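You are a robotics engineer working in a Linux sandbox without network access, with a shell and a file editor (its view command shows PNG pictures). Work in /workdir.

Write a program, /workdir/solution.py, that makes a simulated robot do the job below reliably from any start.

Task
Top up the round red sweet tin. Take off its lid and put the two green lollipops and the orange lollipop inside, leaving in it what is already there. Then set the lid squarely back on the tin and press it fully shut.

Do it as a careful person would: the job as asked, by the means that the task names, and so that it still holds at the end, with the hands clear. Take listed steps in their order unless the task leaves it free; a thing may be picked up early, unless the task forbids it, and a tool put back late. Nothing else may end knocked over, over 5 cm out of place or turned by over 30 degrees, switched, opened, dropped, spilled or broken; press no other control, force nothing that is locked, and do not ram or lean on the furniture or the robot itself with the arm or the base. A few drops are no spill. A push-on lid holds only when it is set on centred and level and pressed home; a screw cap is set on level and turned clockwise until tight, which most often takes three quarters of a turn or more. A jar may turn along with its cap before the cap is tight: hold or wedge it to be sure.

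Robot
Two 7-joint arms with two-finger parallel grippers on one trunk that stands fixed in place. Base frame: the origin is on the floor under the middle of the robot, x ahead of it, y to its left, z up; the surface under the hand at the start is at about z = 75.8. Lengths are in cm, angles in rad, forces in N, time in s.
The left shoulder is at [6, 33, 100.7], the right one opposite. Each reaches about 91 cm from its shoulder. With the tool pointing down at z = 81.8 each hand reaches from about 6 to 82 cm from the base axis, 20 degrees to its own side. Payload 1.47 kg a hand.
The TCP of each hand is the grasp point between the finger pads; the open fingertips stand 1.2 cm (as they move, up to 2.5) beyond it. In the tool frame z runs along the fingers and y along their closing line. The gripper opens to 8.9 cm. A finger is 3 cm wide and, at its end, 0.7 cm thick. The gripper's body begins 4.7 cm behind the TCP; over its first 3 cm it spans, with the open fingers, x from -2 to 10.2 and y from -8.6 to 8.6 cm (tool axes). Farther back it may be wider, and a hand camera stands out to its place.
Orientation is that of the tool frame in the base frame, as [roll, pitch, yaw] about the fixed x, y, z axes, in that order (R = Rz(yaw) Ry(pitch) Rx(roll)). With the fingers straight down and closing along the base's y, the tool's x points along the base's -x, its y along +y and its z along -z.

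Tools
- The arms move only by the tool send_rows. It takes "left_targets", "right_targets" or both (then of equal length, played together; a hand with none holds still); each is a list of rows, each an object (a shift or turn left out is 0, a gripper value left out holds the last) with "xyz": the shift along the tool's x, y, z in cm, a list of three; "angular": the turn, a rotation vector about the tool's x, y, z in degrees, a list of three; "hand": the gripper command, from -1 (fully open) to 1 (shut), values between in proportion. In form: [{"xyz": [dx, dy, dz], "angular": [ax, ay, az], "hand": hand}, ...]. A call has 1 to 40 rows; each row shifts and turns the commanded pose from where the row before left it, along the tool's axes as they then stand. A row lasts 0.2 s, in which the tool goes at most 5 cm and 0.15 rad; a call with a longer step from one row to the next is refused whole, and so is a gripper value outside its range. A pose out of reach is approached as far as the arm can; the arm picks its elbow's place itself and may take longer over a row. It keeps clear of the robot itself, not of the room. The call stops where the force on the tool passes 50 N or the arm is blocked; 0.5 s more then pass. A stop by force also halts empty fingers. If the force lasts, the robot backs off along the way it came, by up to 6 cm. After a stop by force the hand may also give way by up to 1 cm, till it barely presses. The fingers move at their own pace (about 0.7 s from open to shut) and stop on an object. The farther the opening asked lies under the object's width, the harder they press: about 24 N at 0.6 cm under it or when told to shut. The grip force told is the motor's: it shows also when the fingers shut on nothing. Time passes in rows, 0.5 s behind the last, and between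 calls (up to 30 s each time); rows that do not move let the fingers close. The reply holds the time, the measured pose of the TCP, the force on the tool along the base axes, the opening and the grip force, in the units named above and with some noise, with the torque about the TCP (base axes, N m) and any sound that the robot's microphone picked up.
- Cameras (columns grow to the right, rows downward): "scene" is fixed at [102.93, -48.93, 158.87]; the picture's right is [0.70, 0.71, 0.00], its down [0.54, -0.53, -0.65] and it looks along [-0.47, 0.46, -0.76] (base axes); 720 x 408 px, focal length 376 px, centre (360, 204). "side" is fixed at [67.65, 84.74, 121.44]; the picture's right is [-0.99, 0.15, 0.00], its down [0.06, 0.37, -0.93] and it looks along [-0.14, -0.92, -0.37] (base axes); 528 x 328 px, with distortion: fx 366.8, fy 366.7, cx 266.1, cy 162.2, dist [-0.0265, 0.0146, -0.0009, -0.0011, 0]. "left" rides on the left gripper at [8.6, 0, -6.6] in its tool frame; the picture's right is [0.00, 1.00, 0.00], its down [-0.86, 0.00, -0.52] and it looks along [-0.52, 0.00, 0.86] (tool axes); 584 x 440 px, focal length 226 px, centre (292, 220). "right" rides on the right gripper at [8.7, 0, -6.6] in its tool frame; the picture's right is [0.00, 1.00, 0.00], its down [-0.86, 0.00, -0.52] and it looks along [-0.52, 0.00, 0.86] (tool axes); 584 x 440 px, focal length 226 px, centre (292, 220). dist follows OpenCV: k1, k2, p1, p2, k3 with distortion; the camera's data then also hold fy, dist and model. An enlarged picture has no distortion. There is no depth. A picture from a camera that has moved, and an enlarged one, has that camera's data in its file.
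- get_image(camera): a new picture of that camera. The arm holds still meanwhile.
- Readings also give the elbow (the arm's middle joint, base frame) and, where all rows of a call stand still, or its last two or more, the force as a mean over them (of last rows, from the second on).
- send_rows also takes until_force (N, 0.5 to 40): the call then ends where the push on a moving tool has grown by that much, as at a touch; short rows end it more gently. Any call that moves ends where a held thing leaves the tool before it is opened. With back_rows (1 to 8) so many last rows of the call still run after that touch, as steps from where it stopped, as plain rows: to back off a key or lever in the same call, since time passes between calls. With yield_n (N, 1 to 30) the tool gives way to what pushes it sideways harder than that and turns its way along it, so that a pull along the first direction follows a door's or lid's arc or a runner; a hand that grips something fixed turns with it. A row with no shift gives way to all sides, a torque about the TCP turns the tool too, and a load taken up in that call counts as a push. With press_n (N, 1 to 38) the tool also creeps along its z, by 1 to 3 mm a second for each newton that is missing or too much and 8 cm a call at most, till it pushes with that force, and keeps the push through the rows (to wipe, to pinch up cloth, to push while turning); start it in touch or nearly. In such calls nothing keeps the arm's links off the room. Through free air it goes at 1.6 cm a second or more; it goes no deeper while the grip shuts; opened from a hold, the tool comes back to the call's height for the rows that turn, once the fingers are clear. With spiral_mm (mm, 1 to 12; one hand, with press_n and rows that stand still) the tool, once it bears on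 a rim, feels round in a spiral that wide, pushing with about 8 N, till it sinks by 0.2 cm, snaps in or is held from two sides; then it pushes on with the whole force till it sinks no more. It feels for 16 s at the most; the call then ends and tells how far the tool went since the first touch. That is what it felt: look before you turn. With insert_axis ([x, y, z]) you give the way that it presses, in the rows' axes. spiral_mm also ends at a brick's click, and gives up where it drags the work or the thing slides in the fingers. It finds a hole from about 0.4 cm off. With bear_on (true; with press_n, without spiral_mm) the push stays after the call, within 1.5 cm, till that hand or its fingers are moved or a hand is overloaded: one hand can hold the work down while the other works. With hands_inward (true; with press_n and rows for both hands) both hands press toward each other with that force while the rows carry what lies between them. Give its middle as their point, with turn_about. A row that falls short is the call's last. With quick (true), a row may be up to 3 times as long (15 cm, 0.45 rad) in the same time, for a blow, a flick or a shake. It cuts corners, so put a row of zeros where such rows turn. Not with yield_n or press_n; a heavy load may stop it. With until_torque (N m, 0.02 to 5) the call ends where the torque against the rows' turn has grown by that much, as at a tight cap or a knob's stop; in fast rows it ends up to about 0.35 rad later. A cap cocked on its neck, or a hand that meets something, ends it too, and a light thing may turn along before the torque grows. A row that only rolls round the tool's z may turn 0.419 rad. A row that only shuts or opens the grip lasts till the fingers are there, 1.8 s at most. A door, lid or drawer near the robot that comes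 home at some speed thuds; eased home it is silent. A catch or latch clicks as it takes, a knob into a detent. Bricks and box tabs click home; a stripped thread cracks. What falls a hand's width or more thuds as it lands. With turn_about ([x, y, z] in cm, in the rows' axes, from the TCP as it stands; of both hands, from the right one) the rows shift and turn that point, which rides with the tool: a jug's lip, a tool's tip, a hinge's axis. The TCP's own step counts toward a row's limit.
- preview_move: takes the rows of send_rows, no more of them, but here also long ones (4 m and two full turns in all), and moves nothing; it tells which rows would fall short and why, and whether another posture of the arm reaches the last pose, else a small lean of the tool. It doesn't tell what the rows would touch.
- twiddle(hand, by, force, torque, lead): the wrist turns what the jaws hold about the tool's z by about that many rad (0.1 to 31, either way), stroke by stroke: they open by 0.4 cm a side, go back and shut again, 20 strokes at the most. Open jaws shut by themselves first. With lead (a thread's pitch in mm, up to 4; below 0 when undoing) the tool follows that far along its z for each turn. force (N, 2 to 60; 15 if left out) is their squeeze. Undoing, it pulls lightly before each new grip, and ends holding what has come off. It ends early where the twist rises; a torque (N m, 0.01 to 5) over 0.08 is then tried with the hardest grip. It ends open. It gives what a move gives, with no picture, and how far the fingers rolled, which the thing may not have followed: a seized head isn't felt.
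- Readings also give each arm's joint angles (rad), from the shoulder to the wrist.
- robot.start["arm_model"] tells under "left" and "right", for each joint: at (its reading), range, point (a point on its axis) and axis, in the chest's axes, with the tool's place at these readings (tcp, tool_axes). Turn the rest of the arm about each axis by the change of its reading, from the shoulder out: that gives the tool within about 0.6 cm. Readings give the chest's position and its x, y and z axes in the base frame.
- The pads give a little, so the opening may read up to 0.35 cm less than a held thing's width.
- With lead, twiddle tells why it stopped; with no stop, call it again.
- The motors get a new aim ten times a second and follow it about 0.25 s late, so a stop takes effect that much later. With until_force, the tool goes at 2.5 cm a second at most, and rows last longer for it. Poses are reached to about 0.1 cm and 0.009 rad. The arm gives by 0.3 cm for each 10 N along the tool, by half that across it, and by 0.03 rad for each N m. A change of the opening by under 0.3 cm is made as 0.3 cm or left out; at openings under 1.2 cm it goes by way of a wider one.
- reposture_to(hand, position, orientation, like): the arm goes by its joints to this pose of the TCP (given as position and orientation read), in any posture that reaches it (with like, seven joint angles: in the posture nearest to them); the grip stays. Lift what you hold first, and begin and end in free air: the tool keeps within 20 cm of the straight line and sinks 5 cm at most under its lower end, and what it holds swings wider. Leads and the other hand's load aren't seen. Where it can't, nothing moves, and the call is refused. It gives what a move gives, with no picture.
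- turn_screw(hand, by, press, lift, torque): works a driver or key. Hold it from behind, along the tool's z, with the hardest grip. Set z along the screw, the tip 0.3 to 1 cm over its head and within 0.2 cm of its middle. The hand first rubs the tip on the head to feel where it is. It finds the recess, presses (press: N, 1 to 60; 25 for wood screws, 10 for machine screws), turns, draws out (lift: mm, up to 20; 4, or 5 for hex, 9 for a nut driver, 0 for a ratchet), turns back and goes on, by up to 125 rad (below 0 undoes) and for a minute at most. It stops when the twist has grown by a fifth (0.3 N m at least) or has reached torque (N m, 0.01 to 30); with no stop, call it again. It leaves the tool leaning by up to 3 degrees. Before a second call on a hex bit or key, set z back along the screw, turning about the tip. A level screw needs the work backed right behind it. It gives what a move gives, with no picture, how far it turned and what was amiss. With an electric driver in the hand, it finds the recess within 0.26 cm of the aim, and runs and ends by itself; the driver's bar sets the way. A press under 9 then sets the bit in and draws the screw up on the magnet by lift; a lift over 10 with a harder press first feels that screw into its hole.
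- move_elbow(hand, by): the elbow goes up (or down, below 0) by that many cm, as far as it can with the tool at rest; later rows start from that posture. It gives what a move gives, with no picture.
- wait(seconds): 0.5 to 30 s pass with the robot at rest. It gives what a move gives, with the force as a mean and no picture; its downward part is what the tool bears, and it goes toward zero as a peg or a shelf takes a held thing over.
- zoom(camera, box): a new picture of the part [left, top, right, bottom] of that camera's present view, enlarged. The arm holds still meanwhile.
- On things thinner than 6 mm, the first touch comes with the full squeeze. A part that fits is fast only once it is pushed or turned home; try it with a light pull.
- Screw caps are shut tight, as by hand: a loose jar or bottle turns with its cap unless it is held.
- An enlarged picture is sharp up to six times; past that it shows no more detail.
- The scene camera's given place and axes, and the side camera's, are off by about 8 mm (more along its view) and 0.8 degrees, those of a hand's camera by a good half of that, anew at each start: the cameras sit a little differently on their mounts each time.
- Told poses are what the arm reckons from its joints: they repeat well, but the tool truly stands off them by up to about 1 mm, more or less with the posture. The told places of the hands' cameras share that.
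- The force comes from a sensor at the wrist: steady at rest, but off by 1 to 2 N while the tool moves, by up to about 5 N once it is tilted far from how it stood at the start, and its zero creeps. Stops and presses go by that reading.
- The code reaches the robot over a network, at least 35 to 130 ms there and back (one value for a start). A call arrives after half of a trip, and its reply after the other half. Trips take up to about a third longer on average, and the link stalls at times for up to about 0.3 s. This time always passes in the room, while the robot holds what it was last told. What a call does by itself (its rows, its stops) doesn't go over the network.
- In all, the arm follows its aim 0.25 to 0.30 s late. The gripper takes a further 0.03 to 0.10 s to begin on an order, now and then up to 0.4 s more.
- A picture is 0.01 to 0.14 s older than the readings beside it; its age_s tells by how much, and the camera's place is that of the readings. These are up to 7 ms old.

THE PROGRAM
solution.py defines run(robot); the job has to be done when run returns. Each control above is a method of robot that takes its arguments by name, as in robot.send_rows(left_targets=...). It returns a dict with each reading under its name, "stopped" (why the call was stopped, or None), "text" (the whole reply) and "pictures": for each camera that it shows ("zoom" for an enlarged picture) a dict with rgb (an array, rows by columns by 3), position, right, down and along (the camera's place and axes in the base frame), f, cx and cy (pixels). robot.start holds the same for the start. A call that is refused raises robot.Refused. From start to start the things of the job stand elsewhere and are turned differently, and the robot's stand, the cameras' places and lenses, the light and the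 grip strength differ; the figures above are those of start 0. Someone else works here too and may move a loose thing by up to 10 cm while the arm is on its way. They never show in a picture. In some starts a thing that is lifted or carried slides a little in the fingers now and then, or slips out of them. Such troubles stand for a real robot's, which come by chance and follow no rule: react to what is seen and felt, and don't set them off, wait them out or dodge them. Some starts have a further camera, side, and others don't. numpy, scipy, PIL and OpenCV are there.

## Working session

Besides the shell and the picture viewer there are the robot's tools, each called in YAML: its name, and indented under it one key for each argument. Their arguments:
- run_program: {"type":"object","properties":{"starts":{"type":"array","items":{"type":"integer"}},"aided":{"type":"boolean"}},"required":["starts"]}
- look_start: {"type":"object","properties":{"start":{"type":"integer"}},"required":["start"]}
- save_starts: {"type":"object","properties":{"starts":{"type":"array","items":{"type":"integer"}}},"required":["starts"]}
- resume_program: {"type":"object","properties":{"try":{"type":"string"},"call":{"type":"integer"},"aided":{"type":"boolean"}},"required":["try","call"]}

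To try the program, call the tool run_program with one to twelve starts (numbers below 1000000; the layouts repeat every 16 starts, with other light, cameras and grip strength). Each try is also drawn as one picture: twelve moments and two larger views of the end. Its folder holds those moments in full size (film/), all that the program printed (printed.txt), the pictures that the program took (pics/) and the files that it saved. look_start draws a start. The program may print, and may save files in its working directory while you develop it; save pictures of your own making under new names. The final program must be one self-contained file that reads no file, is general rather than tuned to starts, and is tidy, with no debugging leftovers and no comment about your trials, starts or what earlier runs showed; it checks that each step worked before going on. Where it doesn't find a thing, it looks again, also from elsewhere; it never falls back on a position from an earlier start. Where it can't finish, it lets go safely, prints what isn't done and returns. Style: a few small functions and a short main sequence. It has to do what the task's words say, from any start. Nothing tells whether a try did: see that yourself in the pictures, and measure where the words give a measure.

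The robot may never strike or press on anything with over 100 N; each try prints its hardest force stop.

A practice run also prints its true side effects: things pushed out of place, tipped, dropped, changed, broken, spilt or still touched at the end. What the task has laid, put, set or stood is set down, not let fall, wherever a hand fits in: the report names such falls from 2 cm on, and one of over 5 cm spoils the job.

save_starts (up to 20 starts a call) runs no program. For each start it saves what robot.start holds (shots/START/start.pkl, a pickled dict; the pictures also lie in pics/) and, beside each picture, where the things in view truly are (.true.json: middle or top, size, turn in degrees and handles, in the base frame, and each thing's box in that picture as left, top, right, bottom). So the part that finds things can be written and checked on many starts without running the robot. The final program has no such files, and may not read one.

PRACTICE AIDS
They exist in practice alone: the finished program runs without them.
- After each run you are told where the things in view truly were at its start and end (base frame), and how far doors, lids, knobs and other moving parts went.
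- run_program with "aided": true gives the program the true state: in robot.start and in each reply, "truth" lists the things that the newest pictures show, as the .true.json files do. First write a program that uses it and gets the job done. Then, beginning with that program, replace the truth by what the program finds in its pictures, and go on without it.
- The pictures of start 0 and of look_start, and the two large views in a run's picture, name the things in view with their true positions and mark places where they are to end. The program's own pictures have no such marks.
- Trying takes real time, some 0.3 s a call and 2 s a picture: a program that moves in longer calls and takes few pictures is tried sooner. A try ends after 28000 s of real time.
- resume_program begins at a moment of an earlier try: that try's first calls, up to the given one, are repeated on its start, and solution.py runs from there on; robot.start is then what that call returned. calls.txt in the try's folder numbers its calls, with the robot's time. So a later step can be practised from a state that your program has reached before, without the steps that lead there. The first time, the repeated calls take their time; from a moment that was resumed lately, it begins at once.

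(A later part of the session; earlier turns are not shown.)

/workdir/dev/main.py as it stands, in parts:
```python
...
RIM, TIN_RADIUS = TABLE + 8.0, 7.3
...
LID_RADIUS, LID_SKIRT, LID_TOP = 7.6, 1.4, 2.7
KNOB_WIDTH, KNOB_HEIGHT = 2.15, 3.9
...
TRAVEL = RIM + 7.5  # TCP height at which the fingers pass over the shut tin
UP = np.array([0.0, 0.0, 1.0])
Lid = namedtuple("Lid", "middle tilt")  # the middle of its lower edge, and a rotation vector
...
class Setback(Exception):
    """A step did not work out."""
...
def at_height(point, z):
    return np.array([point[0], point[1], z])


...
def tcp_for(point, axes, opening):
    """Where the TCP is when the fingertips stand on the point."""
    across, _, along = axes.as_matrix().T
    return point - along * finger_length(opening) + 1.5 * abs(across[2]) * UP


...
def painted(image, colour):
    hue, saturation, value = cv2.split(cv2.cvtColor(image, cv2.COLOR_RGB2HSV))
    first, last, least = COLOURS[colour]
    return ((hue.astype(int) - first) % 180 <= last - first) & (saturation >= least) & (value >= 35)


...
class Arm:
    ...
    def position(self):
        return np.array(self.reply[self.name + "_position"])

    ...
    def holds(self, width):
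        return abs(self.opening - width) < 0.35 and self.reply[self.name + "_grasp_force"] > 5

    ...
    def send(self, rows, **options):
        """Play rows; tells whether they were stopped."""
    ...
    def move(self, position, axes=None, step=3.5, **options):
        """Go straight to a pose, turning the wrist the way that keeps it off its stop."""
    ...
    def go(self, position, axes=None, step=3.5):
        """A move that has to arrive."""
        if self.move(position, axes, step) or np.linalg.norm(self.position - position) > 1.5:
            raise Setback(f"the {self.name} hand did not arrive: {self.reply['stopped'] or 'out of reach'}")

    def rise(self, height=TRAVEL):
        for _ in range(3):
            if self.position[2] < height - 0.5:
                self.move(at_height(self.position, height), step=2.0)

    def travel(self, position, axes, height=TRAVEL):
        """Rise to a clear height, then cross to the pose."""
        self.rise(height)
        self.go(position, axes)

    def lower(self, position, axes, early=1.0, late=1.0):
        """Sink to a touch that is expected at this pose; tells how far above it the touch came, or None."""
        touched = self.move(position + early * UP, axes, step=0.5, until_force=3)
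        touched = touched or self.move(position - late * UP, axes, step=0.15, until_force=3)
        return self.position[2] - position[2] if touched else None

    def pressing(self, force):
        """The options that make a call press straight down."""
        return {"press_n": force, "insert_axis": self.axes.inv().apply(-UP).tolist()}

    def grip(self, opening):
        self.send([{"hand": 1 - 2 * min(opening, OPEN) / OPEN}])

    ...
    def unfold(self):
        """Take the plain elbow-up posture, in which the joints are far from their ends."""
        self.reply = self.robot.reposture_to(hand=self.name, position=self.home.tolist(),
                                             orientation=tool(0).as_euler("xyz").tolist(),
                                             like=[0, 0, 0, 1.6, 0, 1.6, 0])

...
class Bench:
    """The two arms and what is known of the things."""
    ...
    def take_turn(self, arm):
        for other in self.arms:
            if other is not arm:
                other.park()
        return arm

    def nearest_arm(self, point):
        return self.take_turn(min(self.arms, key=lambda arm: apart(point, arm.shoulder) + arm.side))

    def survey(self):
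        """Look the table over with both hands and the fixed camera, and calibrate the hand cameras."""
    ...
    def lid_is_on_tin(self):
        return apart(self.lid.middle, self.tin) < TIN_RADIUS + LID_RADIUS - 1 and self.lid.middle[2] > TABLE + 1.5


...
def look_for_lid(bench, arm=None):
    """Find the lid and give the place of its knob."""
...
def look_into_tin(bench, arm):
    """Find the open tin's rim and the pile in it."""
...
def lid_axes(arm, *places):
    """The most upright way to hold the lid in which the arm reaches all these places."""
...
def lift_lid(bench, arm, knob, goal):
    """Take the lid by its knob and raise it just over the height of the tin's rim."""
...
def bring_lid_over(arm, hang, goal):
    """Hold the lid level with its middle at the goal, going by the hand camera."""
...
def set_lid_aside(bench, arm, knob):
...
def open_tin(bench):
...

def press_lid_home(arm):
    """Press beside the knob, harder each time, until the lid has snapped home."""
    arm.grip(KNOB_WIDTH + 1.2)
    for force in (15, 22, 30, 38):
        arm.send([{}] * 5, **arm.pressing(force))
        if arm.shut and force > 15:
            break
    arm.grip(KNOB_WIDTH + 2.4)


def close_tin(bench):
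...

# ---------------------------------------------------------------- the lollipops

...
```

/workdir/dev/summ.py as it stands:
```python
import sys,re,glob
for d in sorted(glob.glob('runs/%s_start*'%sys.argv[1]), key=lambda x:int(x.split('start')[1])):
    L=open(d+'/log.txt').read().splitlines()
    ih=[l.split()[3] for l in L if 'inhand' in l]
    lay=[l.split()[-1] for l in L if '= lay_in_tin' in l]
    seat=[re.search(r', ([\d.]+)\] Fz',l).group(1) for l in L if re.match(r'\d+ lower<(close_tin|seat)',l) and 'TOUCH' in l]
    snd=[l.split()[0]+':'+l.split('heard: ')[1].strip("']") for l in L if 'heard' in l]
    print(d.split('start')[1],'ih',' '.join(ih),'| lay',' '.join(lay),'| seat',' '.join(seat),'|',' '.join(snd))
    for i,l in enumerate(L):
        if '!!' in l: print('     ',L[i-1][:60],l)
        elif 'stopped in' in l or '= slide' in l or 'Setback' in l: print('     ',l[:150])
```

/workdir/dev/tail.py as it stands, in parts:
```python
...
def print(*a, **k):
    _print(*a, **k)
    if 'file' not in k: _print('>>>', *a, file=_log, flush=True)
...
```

```bash
cd /workdir; for s in 30 39; do tail -n 22 runs/013_start$s/log.txt | grep -v fit_outline | cut -c1-170; echo; done; tail -n 12 runs/013_start30/calls.txt | cut -c1-250
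```

```text
   = find_lid ([46.99, -24.26, 85.39], [0.0, -0.01, 0.0])
121 bring_lid_over<close_tin r [58.14, -5.16, 90.28] Fz -1.1 w 2.07  
122 pic right held_lid<bring_lid_over
   = find_lid ([58.01, -5.16, 85.09], [0.0, -0.02, 0.0])
123 lower<close_tin r [58.13, -5.12, 89.83] Fz -1.5 w 2.07  
124 lower<close_tin r [58.14, -5.14, 87.94] Fz -0.6 w 2.07 TOUCH 
125 grip<press_lid_home r [58.15, -5.14, 87.94] Fz -0.6 w 3.37  ['heard: snap']
126 press_lid_home<close_tin r [58.23, -4.92, 87.75] Fz 14.8 w 3.25  
127 press_lid_home<close_tin r [58.23, -4.87, 87.78] Fz 23.5 w 3.04  
128 grip<press_lid_home r [58.15, -4.96, 87.79] Fz -0.4 w 4.61  
129 rise<travel r [58.1, -5.16, 89.92] Fz -0.6 w 4.61  
   !! short by 1.59 cm 0.00 rad [0.133, 0.508, 0.445, 1.604, -0.243, 1.091, 0.428]
130 rise<travel r [58.1, -5.08, 91.54] Fz -0.3 w 4.61  
131 travel<look_down_on r [52.86, -8.04, 94.43] Fz 0.0 w 4.61  
132 pic right look_down_on<look_for_lid
   = find_lid ([58.15, -5.02, 82.7], [-0.06, -0.01, 0.0])
   = find_knob [58.2, -5.12, 86.6]
133 travel<park r [42.02, -33.86, 105.97] Fz -0.3 w 4.61  
>>> Done: the lollipops are in and the lid is shut.

   = find_lid ([58.14, 4.92, 85.24], [-0.01, -0.0, 0.0])
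128 bring_lid_over<close_tin l [57.53, 5.09, 90.97] Fz -0.9 w 2.11  
129 pic left held_lid<bring_lid_over
   = find_lid ([58.03, 4.95, 85.17], [-0.01, -0.0, 0.0])
130 lower<close_tin l [57.48, 5.13, 90.4] Fz -1.1 w 2.11  
131 lower<close_tin l [57.48, 5.13, 88.46] Fz 0.3 w 2.11 TOUCH 
132 grip<press_lid_home l [57.48, 5.14, 88.45] Fz 0.2 w 3.32  ['heard: snap']
133 press_lid_home<close_tin l [57.34, 4.71, 88.1] Fz 13.2 w 3.48  
134 press_lid_home<close_tin l [57.49, 4.64, 88.01] Fz 21.6 w 3.37  
135 grip<press_lid_home l [57.53, 4.76, 88.22] Fz 2.3 w 4.51  
136 rise<travel l [57.5, 5.09, 89.71] Fz 0.4 w 4.51  
   !! short by 1.82 cm 0.00 rad [0.372, 0.284, 0.143, 1.988, -0.157, 0.593, -0.028]
137 rise<travel l [57.45, 5.14, 91.49] Fz 0.2 w 4.51  
138 travel<look_down_on l [52.23, 7.91, 94.54] Fz 0.2 w 4.51  
139 pic left look_down_on<look_for_lid
   = find_lid ([58.03, 4.9, 82.51], [-0.0, -0.02, 0.0])
   = find_knob [58.08, 4.9, 86.41]
140 travel<park l [41.91, 33.95, 106.06] Fz 0.0 w 4.51  
>>> Done: the lollipops are in and the lid is shut.

122 202.5 s get_image
123 203.3 s send_rows
124 207.1 s send_rows
125 208.1 s send_rows
126 210.5 s send_rows
127 212.2 s send_rows
128 214.0 s send_rows
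129 215.1 s send_rows
130 215.9 s send_rows
131 217.5 s send_rows
132 217.6 s get_image
133 220.9 s send_rows
```

```bash
cd /workdir; cat > dev/x1.py <<'EOF'

def gauge(bench, arm, knob, tag):
    axes = lid_axes(arm, knob)
    stand = tcp_for(knob - (KNOB_HEIGHT - LID_TOP) * UP, axes, 4.5)
    arm.travel(at_height(stand, TRAVEL), axes); arm.grip(4.5)
    out = []
    for _ in range(3):
        arm.lower(stand, axes, late=2.0)
        z0 = arm.position[2]
        arm.send([{}] * 10, **arm.pressing(8))
        out.append((round(z0, 2), round(arm.position[2], 2), arm.reply[arm.name + '_contact_force'][2]))
        arm.rise(90)
    print(tag, [tuple(map(float, o)) for o in out])
    arm.rise()

def _run(robot):
    bench = Bench(robot)
    for arm in bench.arms: arm.unfold()
    bench.survey()
    knob = look_for_lid(bench); arm = bench.nearest_arm(knob)
    gauge(bench, arm, knob, 'start')
    open_tin(bench); close_tin(bench)
    gauge(bench, arm, look_for_lid(bench), 'shut ')
    knob = look_for_lid(bench); axes = lid_axes(arm, knob)
    stand = tcp_for(knob - (KNOB_HEIGHT - LID_TOP) * UP, axes, 4.5)
    arm.travel(at_height(stand, TRAVEL), axes); arm.lower(stand, axes, late=2.0)
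    arm.send([{}] * 10, **arm.pressing(38)); print(arm.reply['text'].count('heard')); arm.rise()
    gauge(bench, arm, knob, '38 N ')
EOF
cat dev/main.py dev/tail.py dev/x1.py > solution.py
```

```text
(no output)
```

run_program:
  starts: [30,31,33,34]
  aided: true

```text
start 30: the program ran to its end; ended at 203 s after 127 calls; force stops 0; side effects: none; picture: runs/014_start30/film.png
truly, at the start (base frame, cm): sweet tin middle [58.0, -5.0, 80.0], turned -90.0 degrees; lollipop middle [43.4, 12.9, 76.4], turned 118.0 degrees; lollipop middle [50.2, 27.6, 76.4], turned 175.0 degrees; lollipop middle [65.4, -42.7, 76.4], turned -115.0 degrees; lid middle [58.0, -5.0, 84.8], turned -90.0 degrees
truly, at the end (base frame, cm): sweet tin middle [58.3, -4.9, 80.0], turned -90.0 degrees; lollipop middle [43.4, 12.9, 76.4], turned 118.0 degrees; lollipop middle [50.2, 27.6, 76.4], turned 175.0 degrees; lollipop middle [65.4, -42.7, 76.4], turned -115.0 degrees; lid middle [58.3, -4.9, 84.8], turned -91.0 degrees; wrapper scrap middle [95.0, 3.4, 76.0], its own corners [[94.3, 4.4, 76.0], [94.5, 2.2, 76.0], [95.6, 2.3, 76.0], [95.5, 4.5, 76.0]], 100% lying open; lollipop middle [96.3, -13.7, 77.6], turned 97.0 degrees; part-filled clear bag middle [99.0, -12.7, 78.2]
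start [(87.56, 87.54, 8.1), (87.58, 87.56, 8.0), (87.56, 87.54, 8.2)]
shut  [(87.59, 87.57, 8.0), (87.57, 87.54, 9.4), (87.57, 87.55, 8.3)]
0
38 N  [(87.58, 87.57, 8.1), (87.55, 87.53, 8.0), (87.56, 87.54, 8.1)]

start 31: the program ran to its end; ended at 205 s after 133 calls; force stops 0; side effects: none; picture: runs/014_start31/film.png
truly, at the start (base frame, cm): sweet tin middle [58.0, 5.0, 80.0], turned -90.0 degrees; lollipop middle [61.4, 42.3, 76.4], turned -170.0 degrees; lollipop middle [69.2, 26.8, 76.4], turned -114.0 degrees; lollipop middle [42.3, -17.2, 76.4], turned 19.0 degrees; lid middle [58.0, 5.0, 84.8], turned -90.0 degrees
truly, at the end (base frame, cm): sweet tin middle [58.3, 4.9, 80.0], turned -90.0 degrees; lollipop middle [61.4, 42.3, 76.4], turned -170.0 degrees; lollipop middle [69.2, 26.8, 76.4], turned -114.0 degrees; lollipop middle [42.3, -17.2, 76.4], turned 19.0 degrees; lid middle [58.3, 4.9, 84.8], turned -90.0 degrees; lollipop gift pack middle [42.2, -65.8, 90.0], turned -5.0 degrees; lollipop gift pack middle [42.2, -65.5, 86.0], turned 180.0 degrees; lollipop gift pack middle [42.2, -65.1, 82.0], turned -10.0 degrees; lollipop gift pack middle [42.2, -65.0, 78.0], turned 180.0 degrees; lollipop middle [96.3, -3.7, 77.6], turned 97.0 degrees; part-filled clear bag middle [99.0, -2.7, 78.2]
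start [(87.59, 87.58, 7.8), (87.59, 87.58, 7.7), (87.59, 87.58, 7.8)]
shut  [(87.56, 87.55, 7.4), (87.56, 87.55, 8.9), (87.57, 87.56, 7.6)]
0
38 N  [(87.59, 87.58, 9.2), (87.57, 87.56, 7.6), (87.6, 87.59, 9.2)]

start 33: the program ran to its end; ended at 205 s after 133 calls; force stops 0; side effects: none; picture: runs/014_start33/film.png
truly, at the start (base frame, cm): sweet tin middle [63.0, 0.0, 80.0], turned -90.0 degrees; lollipop middle [58.6, 31.8, 76.4], turned -87.0 degrees; lollipop middle [73.3, 36.7, 76.4], turned 9.0 degrees; lollipop middle [53.5, -37.4, 76.4], turned -31.0 degrees; lid middle [63.0, 0.0, 84.8], turned -90.0 degrees
truly, at the end (base frame, cm): sweet tin middle [63.3, 0.1, 80.0], turned -90.0 degrees; lollipop middle [58.6, 31.8, 76.4], turned -87.0 degrees; lollipop middle [73.3, 36.7, 76.4], turned 9.0 degrees; lollipop middle [53.5, -37.4, 76.4], turned -31.0 degrees; lid middle [63.3, 0.1, 84.9], turned -90.0 degrees; wrapper scrap middle [100.0, 8.4, 76.0], its own corners [[99.3, 9.4, 76.0], [99.5, 7.2, 76.0], [100.6, 7.3, 76.0], [100.5, 9.5, 76.0]], 100% lying open; lollipop middle [101.3, -8.7, 77.6], turned 97.0 degrees; part-filled clear bag middle [104.0, -7.7, 78.2]
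start [(87.61, 87.59, 8.9), (87.62, 87.6, 8.7), (87.61, 87.59, 8.6)]
shut  [(87.75, 87.74, 7.4), (87.76, 87.73, 8.0), (87.73, 87.72, 7.4)]
0
38 N  [(87.73, 87.71, 8.7), (87.72, 87.71, 8.8), (87.73, 87.72, 8.9)]

start 34: the program ran to its end; ended at 200 s after 127 calls; force stops 0; side effects: none; picture: runs/014_start34/film.png
truly, at the start (base frame, cm): sweet tin middle [53.0, -10.0, 80.0], turned -90.0 degrees; lollipop middle [43.4, 27.4, 76.4], turned -122.0 degrees; lollipop middle [77.6, 9.2, 76.4], turned -118.0 degrees; lollipop middle [53.6, -45.1, 76.4], turned -106.0 degrees; lid middle [53.0, -10.0, 84.8], turned -90.0 degrees
truly, at the end (base frame, cm): sweet tin middle [53.3, -9.9, 80.0], turned -90.0 degrees; lollipop middle [43.4, 27.4, 76.4], turned -122.0 degrees; lollipop middle [77.6, 9.2, 76.4], turned -118.0 degrees; lollipop middle [53.6, -45.1, 76.4], turned -106.0 degrees; lid middle [53.3, -9.9, 84.8], turned -90.0 degrees; wrapper scrap middle [90.0, -1.6, 76.0], its own corners [[89.3, -0.6, 76.0], [89.5, -2.8, 76.0], [90.6, -2.7, 76.0], [90.5, -0.5, 76.0]], 100% lying open; lollipop middle [91.3, -18.7, 77.6], turned 97.0 degrees; part-filled clear bag middle [94.0, -17.7, 78.2]
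start [(87.6, 87.58, 7.7), (87.6, 87.59, 7.8), (87.62, 87.61, 7.8)]
shut  [(87.63, 87.61, 7.8), (87.6, 87.58, 8.0), (87.62, 87.61, 8.0)]
0
38 N  [(87.61, 87.59, 8.7), (87.61, 87.59, 7.9), (87.62, 87.6, 8.0)]
```

```bash
cd /workdir; for s in 30 31 33 34; do echo == $s; grep -E "lower<close_tin|press_lid_home|lift_lid<close_tin|lower<lift_lid" runs/014_start$s/log.txt | tail -n 10 | cut -c1-120 | grep -v "83\.[0-9]*\]\|90\.[0-9]*\]\|89\.[0-9]*\]"; done; for d in runs/013_start*; do echo $d $(grep -E "heard: snap" $d/log.txt | cut -c1-110); done
```

```text
== 30
68 lower<lift_lid r [47.03, -24.17, 80.98] Fz -0.1 w 4.52 TOUCH 
69 lift_lid<close_tin r [47.0, -24.21, 81.24] Fz -0.3 w 4.49  
77 lower<close_tin r [58.24, -5.18, 87.95] Fz 0.2 w 2.07 TOUCH 
78 grip<press_lid_home r [58.24, -5.19, 87.95] Fz 0.0 w 3.37  
79 press_lid_home<close_tin r [58.36, -5.03, 87.6] Fz 14.7 w 3.4  ['heard: snap']
80 press_lid_home<close_tin r [58.34, -4.97, 87.65] Fz 22.6 w 3.16  
81 grip<press_lid_home r [58.34, -4.96, 87.69] Fz -0.3 w 4.49  
== 31
70 lower<lift_lid l [46.86, 24.29, 80.95] Fz 0.3 w 4.49 TOUCH 
71 lift_lid<close_tin l [46.84, 24.16, 81.26] Fz 0.0 w 4.49  
79 lower<close_tin l [58.1, 5.1, 88.03] Fz 0.4 w 2.08 TOUCH 
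80 grip<press_lid_home l [58.13, 5.15, 88.03] Fz 0.1 w 3.35  
81 press_lid_home<close_tin l [58.18, 5.03, 87.65] Fz 16.4 w 3.45  ['heard: snap']
82 press_lid_home<close_tin l [58.27, 4.98, 87.69] Fz 22.4 w 3.08  
83 grip<press_lid_home l [58.27, 5.02, 87.71] Fz -0.2 w 4.56  
== 33
70 lower<lift_lid r [72.81, -16.64, 81.0] Fz 0.5 w 4.47 TOUCH 
71 lift_lid<close_tin r [72.6, -16.61, 81.36] Fz 0.2 w 4.47  
79 lower<close_tin r [63.0, -0.05, 88.03] Fz 0.6 w 2.12 TOUCH 
80 grip<press_lid_home r [63.0, -0.05, 88.03] Fz 0.3 w 3.31  ['heard: snap']
81 press_lid_home<close_tin r [63.05, 0.05, 87.83] Fz 15.7 w 3.36  
82 press_lid_home<close_tin r [63.06, 0.07, 87.82] Fz 21.7 w 3.39  
83 grip<press_lid_home r [63.0, 0.05, 87.83] Fz 0.1 w 4.47  
== 34
67 lower<lift_lid r [41.93, -29.07, 81.01] Fz 0.4 w 4.47 TOUCH 
68 lift_lid<close_tin r [42.0, -29.16, 81.34] Fz 0.0 w 4.47  
78 lower<close_tin r [53.12, -10.01, 88.0] Fz 1.1 w 2.07 TOUCH 
79 grip<press_lid_home r [53.13, -10.01, 88.0] Fz 0.3 w 3.36  
80 press_lid_home<close_tin r [53.18, -9.9, 87.66] Fz 13.0 w 3.39  ['heard: snap']
81 press_lid_home<close_tin r [53.19, -9.84, 87.69] Fz 21.9 w 3.27  
82 grip<press_lid_home r [53.18, -9.91, 87.74] Fz 0.1 w 4.53  
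runs/013_start18 139 press_lid_home<close_tin r [53.24, -9.98, 87.7] Fz 13.5 w 2.8 ['heard: snap']
runs/013_start19 138 grip<press_lid_home l [68.01, 4.92, 88.07] Fz 0.0 w 3.36 ['heard: snap']
runs/013_start29 156 press_lid_home<close_tin r [63.1, -4.96, 87.7] Fz 15.2 w 3.36 ['heard: snap']
runs/013_start30 125 grip<press_lid_home r [58.15, -5.14, 87.94] Fz -0.6 w 3.37 ['heard: snap']
runs/013_start31 125 grip<press_lid_home l [58.0, 5.07, 88.0] Fz -0.5 w 3.35 ['heard: snap']
runs/013_start32 144 grip<press_lid_home r [63.19, -5.04, 88.0] Fz 0.2 w 3.28 ['heard: snap']
runs/013_start33 128 press_lid_home<close_tin r [63.13, 0.24, 87.72] Fz 14.9 w 3.36 ['heard: snap']
runs/013_start34 138 grip<press_lid_home r [53.11, -10.05, 88.04] Fz 0.2 w 3.36 ['heard: snap']
runs/013_start35 138 grip<press_lid_home l [68.01, 5.06, 87.96] Fz 0.3 w 3.27 ['heard: snap']
runs/013_start36 145 grip<press_lid_home l [63.12, 4.89, 87.98] Fz -0.1 w 3.36 ['heard: snap']
runs/013_start38 127 grip<press_lid_home l [53.03, 10.02, 88.05] Fz 0.5 w 3.33 ['heard: snap']
runs/013_start39 132 grip<press_lid_home l [57.48, 5.14, 88.45] Fz 0.2 w 3.32 ['heard: snap']
```

```bash
cd /workdir; python3 - <<'EOF'
s=open('dev/main.py').read()
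a=s.index('def press_lid_home'); b=s.index('# ---------------------------------------------------------------- the lollipops')
s=s[:a]+'''def seat_lid(bench, arm, hang):
    """Sink the held lid over the rim, to just short of its seat; tells whether it went."""
    for _ in range(3):
        hang = bring_lid_over(arm, hang, bench.tin + 1.2 * UP)
        seat = RIM - LID_SKIRT + hang
        arm.move(at_height(arm.position, seat + 0.45), step=0.15, until_force=3)
        if arm.position[2] < seat + 0.75 and arm.holds(KNOB_WIDTH):
            return True
        arm.go(at_height(arm.position, RIM + 1.2 + hang), step=1.0)
    return False


def press_lid_home(arm):
    """Let go of the knob and press beside it, harder each time, until the lid has snapped home."""
    arm.grip(KNOB_WIDTH + 1.2)
    for force in (15, 22, 30, 38):
        arm.send([{}] * 6, **arm.pressing(force))
        if arm.shut and force > 15:
            break
    arm.grip(KNOB_WIDTH + 2.4)


def close_tin(bench):
    arm = bench.nearest_arm(bench.tin)
    knob = look_for_lid(bench)
    if bench.lid_is_on_tin():
        set_lid_aside(bench, bench.take_turn(arm), knob)
    look_into_tin(bench, arm)
    knob = look_for_lid(bench, arm)
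    hang = lift_lid(bench, arm, knob, bench.tin)
    try:
        seated = seat_lid(bench, arm, hang)
    finally:
        bench.lid = Lid(at_height(arm.position, RIM), np.zeros(3))
    if not seated:
        raise Setback("the lid did not slip over the rim")
    press_lid_home(arm)
    look_for_lid(bench, arm)
    if not arm.shut:
        raise Setback("the lid did not snap home")


'''+s[b:]
open('dev/main.py','w').write(s)
t=open('dev/summ.py').read()
t=t.replace("re.match(r'\\d+ lower<(close_tin|seat)',l) and 'TOUCH' in l","re.match(r'\\d+ seat_lid',l)")
t=t.replace("re.search(r', ([\\d.]+)\\] Fz',l).group(1) for","re.search(r', ([\\d.]+)\\] Fz',l).group(1)+'T'*('TOUCH' in l) for")
t=t.replace("l.split()[0]+':'+","l.split()[1][:4]+':'+")
t=t.replace("if '!!' in l:","if '!!' in l and 'rise' not in L[i-1]:").replace("'= slide' in l or ","")
open('dev/summ.py','w').write(t)
EOF
cat dev/main.py dev/tail.py > solution.py; python3 -c "import solution"; rm -f log.txt
```

```text
(no output)
```

run_program:
  starts: [40,41,42,43,44,45,46,47,48,49,50,51]

```text
start 40: the program ran to its end; ended at 232 s after 134 calls; force stops 0; side effects: none; picture: runs/015_start40/film.png
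truly, at the start (base frame, cm): sweet tin middle [63.0, -5.0, 80.0], turned -90.0 degrees; lollipop middle [57.9, 29.2, 76.4], turned -21.0 degrees; lollipop middle [81.3, 29.0, 76.4], turned 20.0 degrees; lollipop middle [57.8, -32.4, 76.4], turned 66.0 degrees; lid middle [63.0, -5.0, 84.8], turned -90.0 degrees
truly, at the end (base frame, cm): sweet tin middle [63.1, -4.9, 80.0], turned -90.0 degrees; lollipop middle [63.3, -4.9, 80.8], turned -175.0 degrees; lollipop middle [63.4, -4.7, 81.6], turned -129.0 degrees; lollipop middle [63.7, -5.3, 82.5], turned 171.0 degrees; lid middle [63.1, -4.9, 84.8], turned -92.0 degrees; lollipop gift pack middle [47.2, -75.8, 90.0], turned -5.0 degrees
Done: the lollipops are in and the lid is shut.

start 41: the program ran to its end; ended at 52 s after 50 calls; force stops 0; side effects: none; picture: runs/015_start41/film.png
truly, at the start (base frame, cm): sweet tin middle [58.0, 5.0, 80.0], turned -90.0 degrees; lollipop middle [49.6, 28.0, 76.4], turned -178.0 degrees; lollipop middle [65.7, 35.0, 76.4], turned 2.0 degrees; lollipop middle [49.6, -34.5, 76.4], turned 73.0 degrees; lid middle [58.0, 5.0, 84.8], turned -90.0 degrees
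truly, at the end (base frame, cm): sweet tin middle [58.0, 5.0, 80.0], turned -90.0 degrees; lollipop middle [49.6, 28.0, 76.4], turned -178.0 degrees; lollipop middle [65.7, 35.0, 76.4], turned 2.0 degrees; lollipop middle [49.6, -34.5, 76.4], turned 73.0 degrees; lollipop gift pack middle [42.2, -65.8, 90.0], turned -5.0 degrees; lollipop gift pack middle [42.2, -65.5, 86.0], turned 180.0 degrees; lollipop gift pack middle [42.2, -65.1, 82.0], turned -10.0 degrees; lollipop gift pack middle [69.2, -61.0, 98.0], turned 10.0 degrees; lid middle [58.0, 5.0, 84.8], turned -90.0 degrees; lollipop gift pack middle [69.2, -61.5, 94.0], turned 178.0 degrees; lollipop gift pack middle [42.2, -65.0, 78.0], turned 180.0 degrees; lollipop gift pack middle [69.2, -62.4, 90.0], turned 5.0 degrees; lollipop gift pack middle [69.2, -62.7, 86.0], turned -170.0 degrees
Setback: the lid was not found
Setback: the lid was not found
Setback: the lid was not found
Setback: the lid was not found
Not done: the tin is not opened and nothing is put in

start 42: the program ran to its end; ended at 263 s after 163 calls; force stops 0; side effects: none; picture: runs/015_start42/film.png
truly, at the start (base frame, cm): sweet tin middle [63.0, -5.0, 80.0], turned -90.0 degrees; lollipop middle [63.9, 11.8, 76.4], turned 30.0 degrees; lollipop middle [79.4, 23.7, 76.4], turned -166.0 degrees; lollipop middle [49.1, -4.7, 76.4], turned -62.0 degrees; lid middle [63.0, -5.0, 84.8], turned -90.0 degrees
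truly, at the end (base frame, cm): sweet tin middle [63.0, -5.0, 80.0], turned -90.0 degrees; lollipop middle [62.7, -5.1, 80.8], turned -177.0 degrees; lollipop middle [62.8, -5.0, 81.6], turned -178.0 degrees; lollipop middle [62.7, -4.9, 82.4], turned -177.0 degrees; lid middle [63.0, -5.0, 84.8], turned -89.0 degrees; lollipop gift pack middle [47.2, -75.8, 90.0], turned -5.0 degrees
Setback: the right hand did not arrive: stopped in row 5 (right hand): the held thing left the tool; the commanded pose is now the measured one
Setback: the right hand did not arrive: stopped in row 7 (right hand): the held thing left the tool; the commanded pose is now the measured one
Done: the lollipops are in and the lid is shut.

start 43: the program ran to its end; ended at 248 s after 140 calls; force stops 0; side effects: none; picture: runs/015_start43/film.png
truly, at the start (base frame, cm): sweet tin middle [63.0, 0.0, 80.0], turned -90.0 degrees; lollipop middle [48.2, 2.5, 76.4], turned 52.0 degrees; lollipop middle [66.6, 34.4, 76.4], turned 149.0 degrees; lollipop middle [59.4, -38.1, 76.4], turned 33.0 degrees; lid middle [63.0, 0.0, 84.8], turned -90.0 degrees
truly, at the end (base frame, cm): sweet tin middle [63.0, 0.0, 80.0], turned -90.0 degrees; lollipop middle [62.6, -0.5, 80.8], turned -173.0 degrees; lollipop middle [62.7, -0.3, 81.6], turned -173.0 degrees; lollipop middle [63.0, 0.1, 82.4], turned 171.0 degrees; lollipop gift pack middle [47.2, -70.8, 90.0], turned -5.0 degrees; lollipop gift pack middle [47.2, -70.5, 86.0], turned -180.0 degrees; lollipop gift pack middle [47.2, -70.1, 82.0], turned -10.0 degrees
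Done: the lollipops are in and the lid is shut.

start 44: the program ran to its end; ended at 229 s after 138 calls; force stops 0; side effects: none; picture: runs/015_start44/film.png
truly, at the start (base frame, cm): sweet tin middle [58.0, 0.0, 80.0], turned -90.0 degrees; lollipop middle [58.3, 15.0, 76.4], turned -35.0 degrees; lollipop middle [70.8, 37.4, 76.4], turned 167.0 degrees; lollipop middle [45.0, -34.8, 76.4], turned -27.0 degrees; lid middle [58.0, 0.0, 84.8], turned -90.0 degrees
truly, at the end (base frame, cm): sweet tin middle [58.0, 0.0, 80.0], turned -90.0 degrees; lollipop middle [57.7, -0.1, 80.8], turned -176.0 degrees; lollipop middle [57.6, 0.2, 81.6], turned -177.0 degrees; lollipop middle [58.1, 0.2, 82.4], turned 168.0 degrees; lollipop gift pack middle [42.2, -70.8, 90.0], turned -5.0 degrees; lollipop gift pack middle [42.2, -70.5, 86.0], turned 180.0 degrees; lollipop gift pack middle [69.2, -66.0, 98.0], turned 10.0 degrees; lollipop gift pack middle [42.2, -70.1, 82.0], turned -10.0 degrees; lid middle [58.0, 0.0, 84.8], turned -90.0 degrees; lollipop gift pack middle [69.2, -66.5, 94.0], turned 178.0 degrees
Done: the lollipops are in and the lid is shut.

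start 45: the program ran to its end; ended at 259 s after 147 calls; force stops 0; side effects: none; picture: runs/015_start45/film.png
truly, at the start (base frame, cm): sweet tin middle [63.0, -5.0, 80.0], turned -90.0 degrees; lollipop middle [75.5, 29.3, 76.4], turned 42.0 degrees; lollipop middle [80.4, 15.4, 76.4], turned 108.0 degrees; lollipop middle [48.5, -38.6, 76.4], turned 45.0 degrees; lid middle [63.0, -5.0, 84.8], turned -90.0 degrees
truly, at the end (base frame, cm): sweet tin middle [63.0, -5.0, 80.0], turned -90.0 degrees; lollipop middle [62.9, -5.0, 81.6], turned -176.0 degrees; lollipop middle [63.0, -5.1, 80.8], turned -177.0 degrees; lollipop middle [63.0, -4.9, 82.4], turned 168.0 degrees; lid middle [63.0, -5.0, 84.8], turned -90.0 degrees; lollipop gift pack middle [47.2, -75.8, 90.0], turned -5.0 degrees
Done: the lollipops are in and the lid is shut.

start 46: the program ran to its end; ended at 254 s after 149 calls; force stops 0; side effects: none; picture: runs/015_start46/film.png
truly, at the start (base frame, cm): sweet tin middle [58.0, -5.0, 80.0], turned -90.0 degrees; lollipop middle [43.4, 12.9, 76.4], turned 118.0 degrees; lollipop middle [50.2, 27.6, 76.4], turned 175.0 degrees; lollipop middle [65.4, -42.7, 76.4], turned -115.0 degrees; lid middle [58.0, -5.0, 84.8], turned -90.0 degrees
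truly, at the end (base frame, cm): sweet tin middle [58.0, -5.0, 80.0], turned -90.0 degrees; lollipop middle [58.0, -4.8, 80.8], turned 168.0 degrees; lollipop middle [57.7, -5.2, 81.5], turned -177.0 degrees; lollipop middle [57.7, -4.7, 82.3], turned -177.0 degrees; lid middle [58.0, -5.0, 84.8], turned -89.0 degrees; lollipop middle [58.2, -3.6, 80.0], turned 140.0 degrees; lollipop middle [58.3, -6.4, 79.2], turned -135.0 degrees; lollipop middle [57.8, -4.3, 78.4], turned 160.0 degrees; lollipop middle [57.9, -5.8, 77.6], turned -155.0 degrees; lollipop gift pack middle [42.2, -75.8, 90.0], turned -5.0 degrees; lollipop middle [57.7, -5.0, 76.8], turned 180.0 degrees
Setback: the lollipop was missed
Done: the lollipops are in and the lid is shut.

start 47: the program ran to its end; ended at 235 s after 132 calls; force stops 0; side effects: none; picture: runs/015_start47/film.png
truly, at the start (base frame, cm): sweet tin middle [58.0, 5.0, 80.0], turned -90.0 degrees; lollipop middle [61.4, 42.3, 76.4], turned -170.0 degrees; lollipop middle [69.2, 26.8, 76.4], turned -114.0 degrees; lollipop middle [42.3, -17.2, 76.4], turned 19.0 degrees; lid middle [58.0, 5.0, 84.8], turned -90.0 degrees
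truly, at the end (base frame, cm): sweet tin middle [58.0, 5.0, 80.0], turned -90.0 degrees; lollipop middle [57.6, 4.9, 81.6], turned -177.0 degrees; lollipop middle [58.3, 5.1, 80.8], turned -161.0 degrees; lollipop middle [58.1, 5.0, 82.4], turned 169.0 degrees; lollipop gift pack middle [42.2, -65.8, 90.0], turned -5.0 degrees; lollipop gift pack middle [42.2, -65.5, 86.0], turned 180.0 degrees; lollipop gift pack middle [42.2, -65.1, 82.0], turned -10.0 degrees; lid middle [58.0, 5.0, 84.8], turned -90.0 degrees; lollipop gift pack middle [42.2, -65.0, 78.0], turned 180.0 degrees
Done: the lollipops are in and the lid is shut.

start 48: the program ran to its end; ended at 218 s after 132 calls; force stops 0; side effects: none; picture: runs/015_start48/film.png
truly, at the start (base frame, cm): sweet tin middle [63.0, -5.0, 80.0], turned -90.0 degrees; lollipop middle [60.1, 31.2, 76.4], turned 169.0 degrees; lollipop middle [77.9, 24.7, 76.4], turned 154.0 degrees; lollipop middle [73.8, -32.1, 76.4], turned -22.0 degrees; lid middle [63.0, -5.0, 84.8], turned -90.0 degrees
truly, at the end (base frame, cm): sweet tin middle [63.0, -5.0, 80.0], turned -90.0 degrees; lollipop middle [62.7, -5.3, 80.8], turned -177.0 degrees; lollipop middle [62.8, -5.1, 81.6], turned -176.0 degrees; lollipop middle [63.1, -5.0, 82.4], turned 169.0 degrees; lid middle [63.0, -5.0, 84.8], turned -90.0 degrees; lollipop gift pack middle [47.2, -75.8, 90.0], turned -5.0 degrees
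Done: the lollipops are in and the lid is shut.

start 49: the program ran to its end; ended at 238 s after 136 calls; force stops 0; side effects: none; picture: runs/015_start49/film.png
truly, at the start (base frame, cm): sweet tin middle [63.0, 0.0, 80.0], turned -90.0 degrees; lollipop middle [58.6, 31.9, 76.4], turned -87.0 degrees; lollipop middle [73.3, 36.7, 76.4], turned 9.0 degrees; lollipop middle [53.5, -37.3, 76.4], turned -31.0 degrees; lid middle [63.0, 0.0, 84.8], turned -90.0 degrees
truly, at the end (base frame, cm): sweet tin middle [63.0, 0.0, 80.0], turned -90.0 degrees; lollipop middle [62.9, -0.2, 80.8], turned -173.0 degrees; lollipop middle [62.9, 0.1, 81.6], turned -173.0 degrees; lollipop middle [63.1, 0.0, 82.4], turned 172.0 degrees; lollipop gift pack middle [47.2, -70.8, 90.0], turned -5.0 degrees; lollipop gift pack middle [47.2, -70.5, 86.0], turned -180.0 degrees; lollipop gift pack middle [47.2, -70.1, 82.0], turned -10.0 degrees
Done: the lollipops are in and the lid is shut.

start 50: the program ran to its end; ended at 291 s after 158 calls; force stops 0; side effects: none; picture: runs/015_start50/film.png
truly, at the start (base frame, cm): sweet tin middle [53.0, -10.0, 80.0], turned -90.0 degrees; lollipop middle [43.4, 27.4, 76.4], turned -122.0 degrees; lollipop middle [77.6, 9.2, 76.4], turned -118.0 degrees; lollipop middle [53.6, -45.1, 76.4], turned -106.0 degrees; lid middle [53.0, -10.0, 84.8], turned -90.0 degrees
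truly, at the end (base frame, cm): sweet tin middle [53.2, -9.7, 80.0], turned -90.0 degrees; lollipop middle [53.3, -9.5, 81.6], turned -177.0 degrees; lollipop middle [53.1, -9.5, 80.8], turned -178.0 degrees; lollipop middle [53.1, -9.7, 82.4], turned -176.0 degrees; lid middle [53.2, -9.7, 84.8], turned -89.0 degrees; lollipop middle [53.4, -8.4, 80.0], turned 140.0 degrees; lollipop middle [53.5, -11.2, 79.2], turned -135.0 degrees; lollipop middle [53.0, -9.0, 78.4], turned 160.0 degrees; lollipop middle [53.0, -10.6, 77.6], turned -155.0 degrees
Setback: the left hand did not arrive: stopped in row 6 (left hand): the held thing left the tool; the commanded pose is now the measured one
Done: the lollipops are in and the lid is shut.

start 51: the program ran to its end; ended at 239 s after 145 calls; force stops 0; side effects: none; picture: runs/015_start51/film.png
truly, at the start (base frame, cm): sweet tin middle [68.0, 5.0, 80.0], turned -90.0 degrees; lollipop middle [50.8, 42.4, 76.4], turned -64.0 degrees; lollipop middle [77.0, 26.4, 76.4], turned -90.0 degrees; lollipop middle [61.9, -19.6, 76.4], turned 147.0 degrees
truly, at the end (base frame, cm): sweet tin middle [68.1, 4.9, 80.0], turned -90.0 degrees; lollipop middle [68.1, 4.8, 81.6], turned -162.0 degrees; lollipop middle [68.2, 4.8, 80.8], turned -162.0 degrees; lollipop middle [67.7, 4.9, 82.4], turned -177.0 degrees; lollipop gift pack middle [52.2, -65.8, 90.0], turned -5.0 degrees; lollipop gift pack middle [52.2, -65.5, 86.0], turned 180.0 degrees; lollipop gift pack middle [52.2, -65.1, 82.0], turned -10.0 degrees; lollipop gift pack middle [52.2, -65.0, 78.0], turned 180.0 degrees; lid middle [68.1, 4.9, 84.8], turned -93.0 degrees
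Done: the lollipops are in and the lid is shut.
```

```bash
cd /workdir; python3 dev/summ.py 015 | cut -c1-220
```

```text
40 ih 0.21 -0.01 0.19 0.17 0.13 0.18 | lay 80.82 81.64 82.46 | seat 88.61 | grip:pop pres:snap
41 ih  | lay  | seat  | 
      >>> Setback: the lid was not found
      >>> Setback: the lid was not found
      >>> Setback: the lid was not found
      >>> Setback: the lid was not found
42 ih -0.05 0.20 -0.10 -0.10 -0.09 -0.10 | lay 80.79 81.59 82.38 | seat 88.24 | grip:pop pres:snap
      95 pick_up<put_in r [47.91, -2.46, 85.64] Fz 0.3 w 0.0 stopped in row 5 (right hand): the held thing left the tool; the commanded pose is now the meas
      >>> Setback: the right hand did not arrive: stopped in row 5 (right hand): the held thing left the tool; the commanded pose is now the measured one
      131 lift_lid<close_tin r [53.66, -21.4, 83.83] Fz -0.1 w 0.0 stopped in row 7 (right hand): the held thing left the tool; the commanded pose is now th
      >>> Setback: the right hand did not arrive: stopped in row 7 (right hand): the held thing left the tool; the commanded pose is now the measured one
43 ih -0.17 -0.33 -0.16 -0.23 0.08 0.30 | lay 80.89 81.67 82.37 | seat 88.3 | lift:pop pres:snap
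44 ih 0.08 -0.01 -0.12 -0.10 0.13 0.20 | lay 80.80 81.57 82.36 | seat 88.27 | lift:pop pres:snap
45 ih 0.06 0.09 -0.14 -0.10 0.14 0.20 | lay 80.76 81.63 82.42 | seat 88.36 | lift:pop pres:snap
46 ih 0.05 0.08 -0.19 -0.21 -0.22 -0.21 | lay 80.85 81.64 82.39 | seat 88.31 | grip:pop pres:snap
      >>> Setback: the lollipop was missed
47 ih 0.01 -0.06 -0.21 -0.20 -0.00 0.10 | lay 80.84 81.60 82.40 | seat 88.32 | grip:pop pres:snap
48 ih -0.20 -0.21 -0.04 -0.11 0.08 0.10 | lay 80.87 81.70 82.42 | seat 88.23 | lift:pop pres:snap
49 ih 0.19 0.31 0.21 0.21 0.05 0.20 0.20 | lay 80.86 81.64 82.47 | seat 88.4 | lift:pop pres:snap
50 ih 0.31 0.31 0.09 0.10 -0.10 -0.01 | lay 80.83 81.64 82.37 | seat 88.53 | lift:pop pres:snap
      85 pick_up<put_in l [44.43, 29.13, 85.71] Fz 0.2 w 0.0 stopped in row 6 (left hand): the held thing left the tool; the commanded pose is now the measu
      >>> Setback: the left hand did not arrive: stopped in row 6 (left hand): the held thing left the tool; the commanded pose is now the measured one
51 ih 0.30 0.38 0.40 0.51 -0.14 -0.19 | lay 80.99 81.65 82.44 | seat 88.98 | grip:pop pres:snap
```

```bash
cd /workdir; sed -n 17,40p runs/015_start41/log.txt | cut -c1-160; ls runs/015_start41/pics | head -20; python3 - <<'EOF'
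import pickle, numpy as np, sys
sys.path.insert(0,'dev')
from PIL import Image
import main as m
rec=pickle.load(open('runs/015_start41/rec.pkl','rb'))
ims=[]
for n,cam,p,_ in rec[5:9]:
    rgb=p['rgb']; mask=m.painted(rgb,'red')
    a=np.array(Image.fromarray(rgb).resize((480,360))); b=np.array(Image.fromarray((mask*255).astype(np.uint8)).resize((480,360)).convert('RGB'))
    ims.append(np.vstack([a,b]))
Image.fromarray(np.hstack(ims[1:4])).save('dev/o.png'); print([r[:2] for r in rec[5:9]])
EOF
```

```text
16 travel<park l [41.98, 33.97, 106.06] Fz -0.2 w 8.88  
   = mount_error [0.22, -0.12, 0.22, 0.0, 0.0, 0.0]
17 pic scene 
18 travel<look_down_on l [54.08, 7.73, 94.67] Fz 0.1 w 8.88  
19 pic left look_down_on<look_for_lid
   = fit_outline ([55.13, 2.42, 79.12, 0.49, -0.39], 0.47)
   = find_lid None
20 travel<look_down_on l [50.0, 7.99, 94.46] Fz -0.8 w 8.88  
21 pic left look_down_on<look_for_lid
   = find_lid None
22 travel<look_down_on l [52.99, 7.89, 94.46] Fz -0.6 w 8.88  
23 pic left look_down_on<look_for_lid
   = fit_outline ([54.89, 2.56, 78.97, 0.46, -0.47], 0.56)
   = find_lid ([54.89, 2.56, 78.97], [0.46, -0.47, 0.0])
   = find_knob None
24 travel<look_down_on l [49.75, 5.73, 94.61] Fz -0.4 w 8.88  
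25 pic left look_down_on<look_for_lid
   = find_lid None
>>> Setback: the lid was not found
26 travel<look_down_on l [54.0, 7.8, 94.41] Fz -0.7 w 8.88  
27 pic left look_down_on<look_for_lid
   = fit_outline ([55.1, 2.46, 79.17, 0.48, -0.41], 0.43)
   = find_lid None
28 travel<look_down_on l [49.97, 7.96, 94.5] Fz -0.9 w 8.88  
000_left.json
000_left.png
000_right.json
000_right.png
000_scene.json
000_scene.png
000_side.json
000_side.png
005_right.json
005_right.png
008_right.json
008_right.png
010_right.json
010_right.png
014_left.json
014_left.png
017_left.json
017_left.png
019_left.json
019_left.png
[(15, 'left'), (17, 'scene'), (19, 'left'), (21, 'left')]
```

View /workdir/dev/o.png

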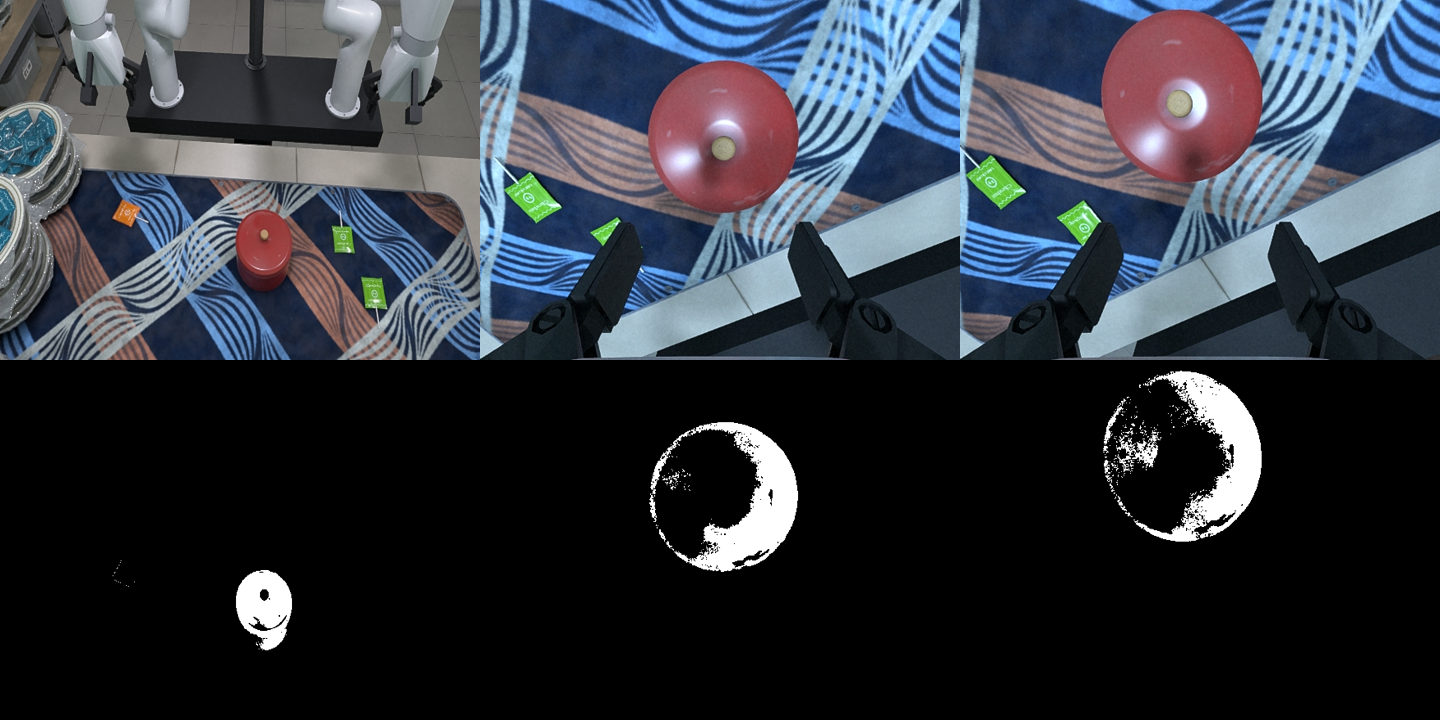

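save_starts:
  starts: [300,301,302,303,304,305,306,307,308,309,310,311,312,313,314,315,316,317,318,319]

```text
shots/300: start.pkl, pics/000_scene.true.json, pics/000_right.true.json, pics/000_left.true.json, pics/000_side.true.json
shots/301: start.pkl, pics/000_scene.true.json, pics/000_right.true.json, pics/000_left.true.json, pics/000_side.true.json
shots/302: start.pkl, pics/000_scene.true.json, pics/000_right.true.json, pics/000_left.true.json, pics/000_side.true.json
shots/303: start.pkl, pics/000_scene.true.json, pics/000_right.true.json, pics/000_left.true.json, pics/000_side.true.json
shots/304: start.pkl, pics/000_scene.true.json, pics/000_right.true.json, pics/000_left.true.json, pics/000_side.true.json
shots/305: start.pkl, pics/000_scene.true.json, pics/000_right.true.json, pics/000_left.true.json, pics/000_side.true.json
shots/306: start.pkl, pics/000_scene.true.json, pics/000_right.true.json, pics/000_left.true.json, pics/000_side.true.json
shots/307: start.pkl, pics/000_scene.true.json, pics/000_right.true.json, pics/000_left.true.json, pics/000_side.true.json
shots/308: start.pkl, pics/000_scene.true.json, pics/000_right.true.json, pics/000_left.true.json, pics/000_side.true.json
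shots/309: start.pkl, pics/000_scene.true.json, pics/000_right.true.json, pics/000_left.true.json, pics/000_side.true.json
shots/310: start.pkl, pics/000_scene.true.json, pics/000_right.true.json, pics/000_left.true.json, pics/000_side.true.json
shots/311: start.pkl, pics/000_scene.true.json, pics/000_right.true.json, pics/000_left.true.json, pics/000_side.true.json
shots/312: start.pkl, pics/000_scene.true.json, pics/000_right.true.json, pics/000_left.true.json, pics/000_side.true.json
shots/313: start.pkl, pics/000_scene.true.json, pics/000_right.true.json, pics/000_left.true.json, pics/000_side.true.json
shots/314: start.pkl, pics/000_scene.true.json, pics/000_right.true.json, pics/000_left.true.json, pics/000_side.true.json
shots/315: start.pkl, pics/000_scene.true.json, pics/000_right.true.json, pics/000_left.true.json, pics/000_side.true.json
shots/316: start.pkl, pics/000_scene.true.json, pics/000_right.true.json, pics/000_left.true.json, pics/000_side.true.json
shots/317: start.pkl, pics/000_scene.true.json, pics/000_right.true.json, pics/000_left.true.json, pics/000_side.true.json
shots/318: start.pkl, pics/000_scene.true.json, pics/000_right.true.json, pics/000_left.true.json, pics/000_side.true.json
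shots/319: start.pkl, pics/000_scene.true.json, pics/000_right.true.json, pics/000_left.true.json, pics/000_side.true.json
```

save_starts:
  starts: [320,321,322,323,324,325,326,327,328,329,330,331,332,333,334,335,336,337,338,339]

```text
shots/320: start.pkl, pics/000_scene.true.json, pics/000_right.true.json, pics/000_left.true.json, pics/000_side.true.json
shots/321: start.pkl, pics/000_scene.true.json, pics/000_right.true.json, pics/000_left.true.json, pics/000_side.true.json
shots/322: start.pkl, pics/000_scene.true.json, pics/000_right.true.json, pics/000_left.true.json, pics/000_side.true.json
shots/323: start.pkl, pics/000_scene.true.json, pics/000_right.true.json, pics/000_left.true.json, pics/000_side.true.json
shots/324: start.pkl, pics/000_scene.true.json, pics/000_right.true.json, pics/000_left.true.json, pics/000_side.true.json
shots/325: start.pkl, pics/000_scene.true.json, pics/000_right.true.json, pics/000_left.true.json, pics/000_side.true.json
shots/326: start.pkl, pics/000_scene.true.json, pics/000_right.true.json, pics/000_left.true.json, pics/000_side.true.json
shots/327: start.pkl, pics/000_scene.true.json, pics/000_right.true.json, pics/000_left.true.json, pics/000_side.true.json
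shots/328: start.pkl, pics/000_scene.true.json, pics/000_right.true.json, pics/000_left.true.json, pics/000_side.true.json
shots/329: start.pkl, pics/000_scene.true.json, pics/000_right.true.json, pics/000_left.true.json, pics/000_side.true.json
shots/330: start.pkl, pics/000_scene.true.json, pics/000_right.true.json, pics/000_left.true.json, pics/000_side.true.json
shots/331: start.pkl, pics/000_scene.true.json, pics/000_right.true.json, pics/000_left.true.json, pics/000_side.true.json
shots/332: start.pkl, pics/000_scene.true.json, pics/000_right.true.json, pics/000_left.true.json, pics/000_side.true.json
shots/333: start.pkl, pics/000_scene.true.json, pics/000_right.true.json, pics/000_left.true.json, pics/000_side.true.json
shots/334: start.pkl, pics/000_scene.true.json, pics/000_right.true.json, pics/000_left.true.json, pics/000_side.true.json
shots/335: start.pkl, pics/000_scene.true.json, pics/000_right.true.json, pics/000_left.true.json, pics/000_side.true.json
shots/336: start.pkl, pics/000_scene.true.json, pics/000_right.true.json, pics/000_left.true.json, pics/000_side.true.json
shots/337: start.pkl, pics/000_scene.true.json, pics/000_right.true.json, pics/000_left.true.json, pics/000_side.true.json
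shots/338: start.pkl, pics/000_scene.true.json, pics/000_right.true.json, pics/000_left.true.json, pics/000_side.true.json
shots/339: start.pkl, pics/000_scene.true.json, pics/000_right.true.json, pics/000_left.true.json, pics/000_side.true.json
```

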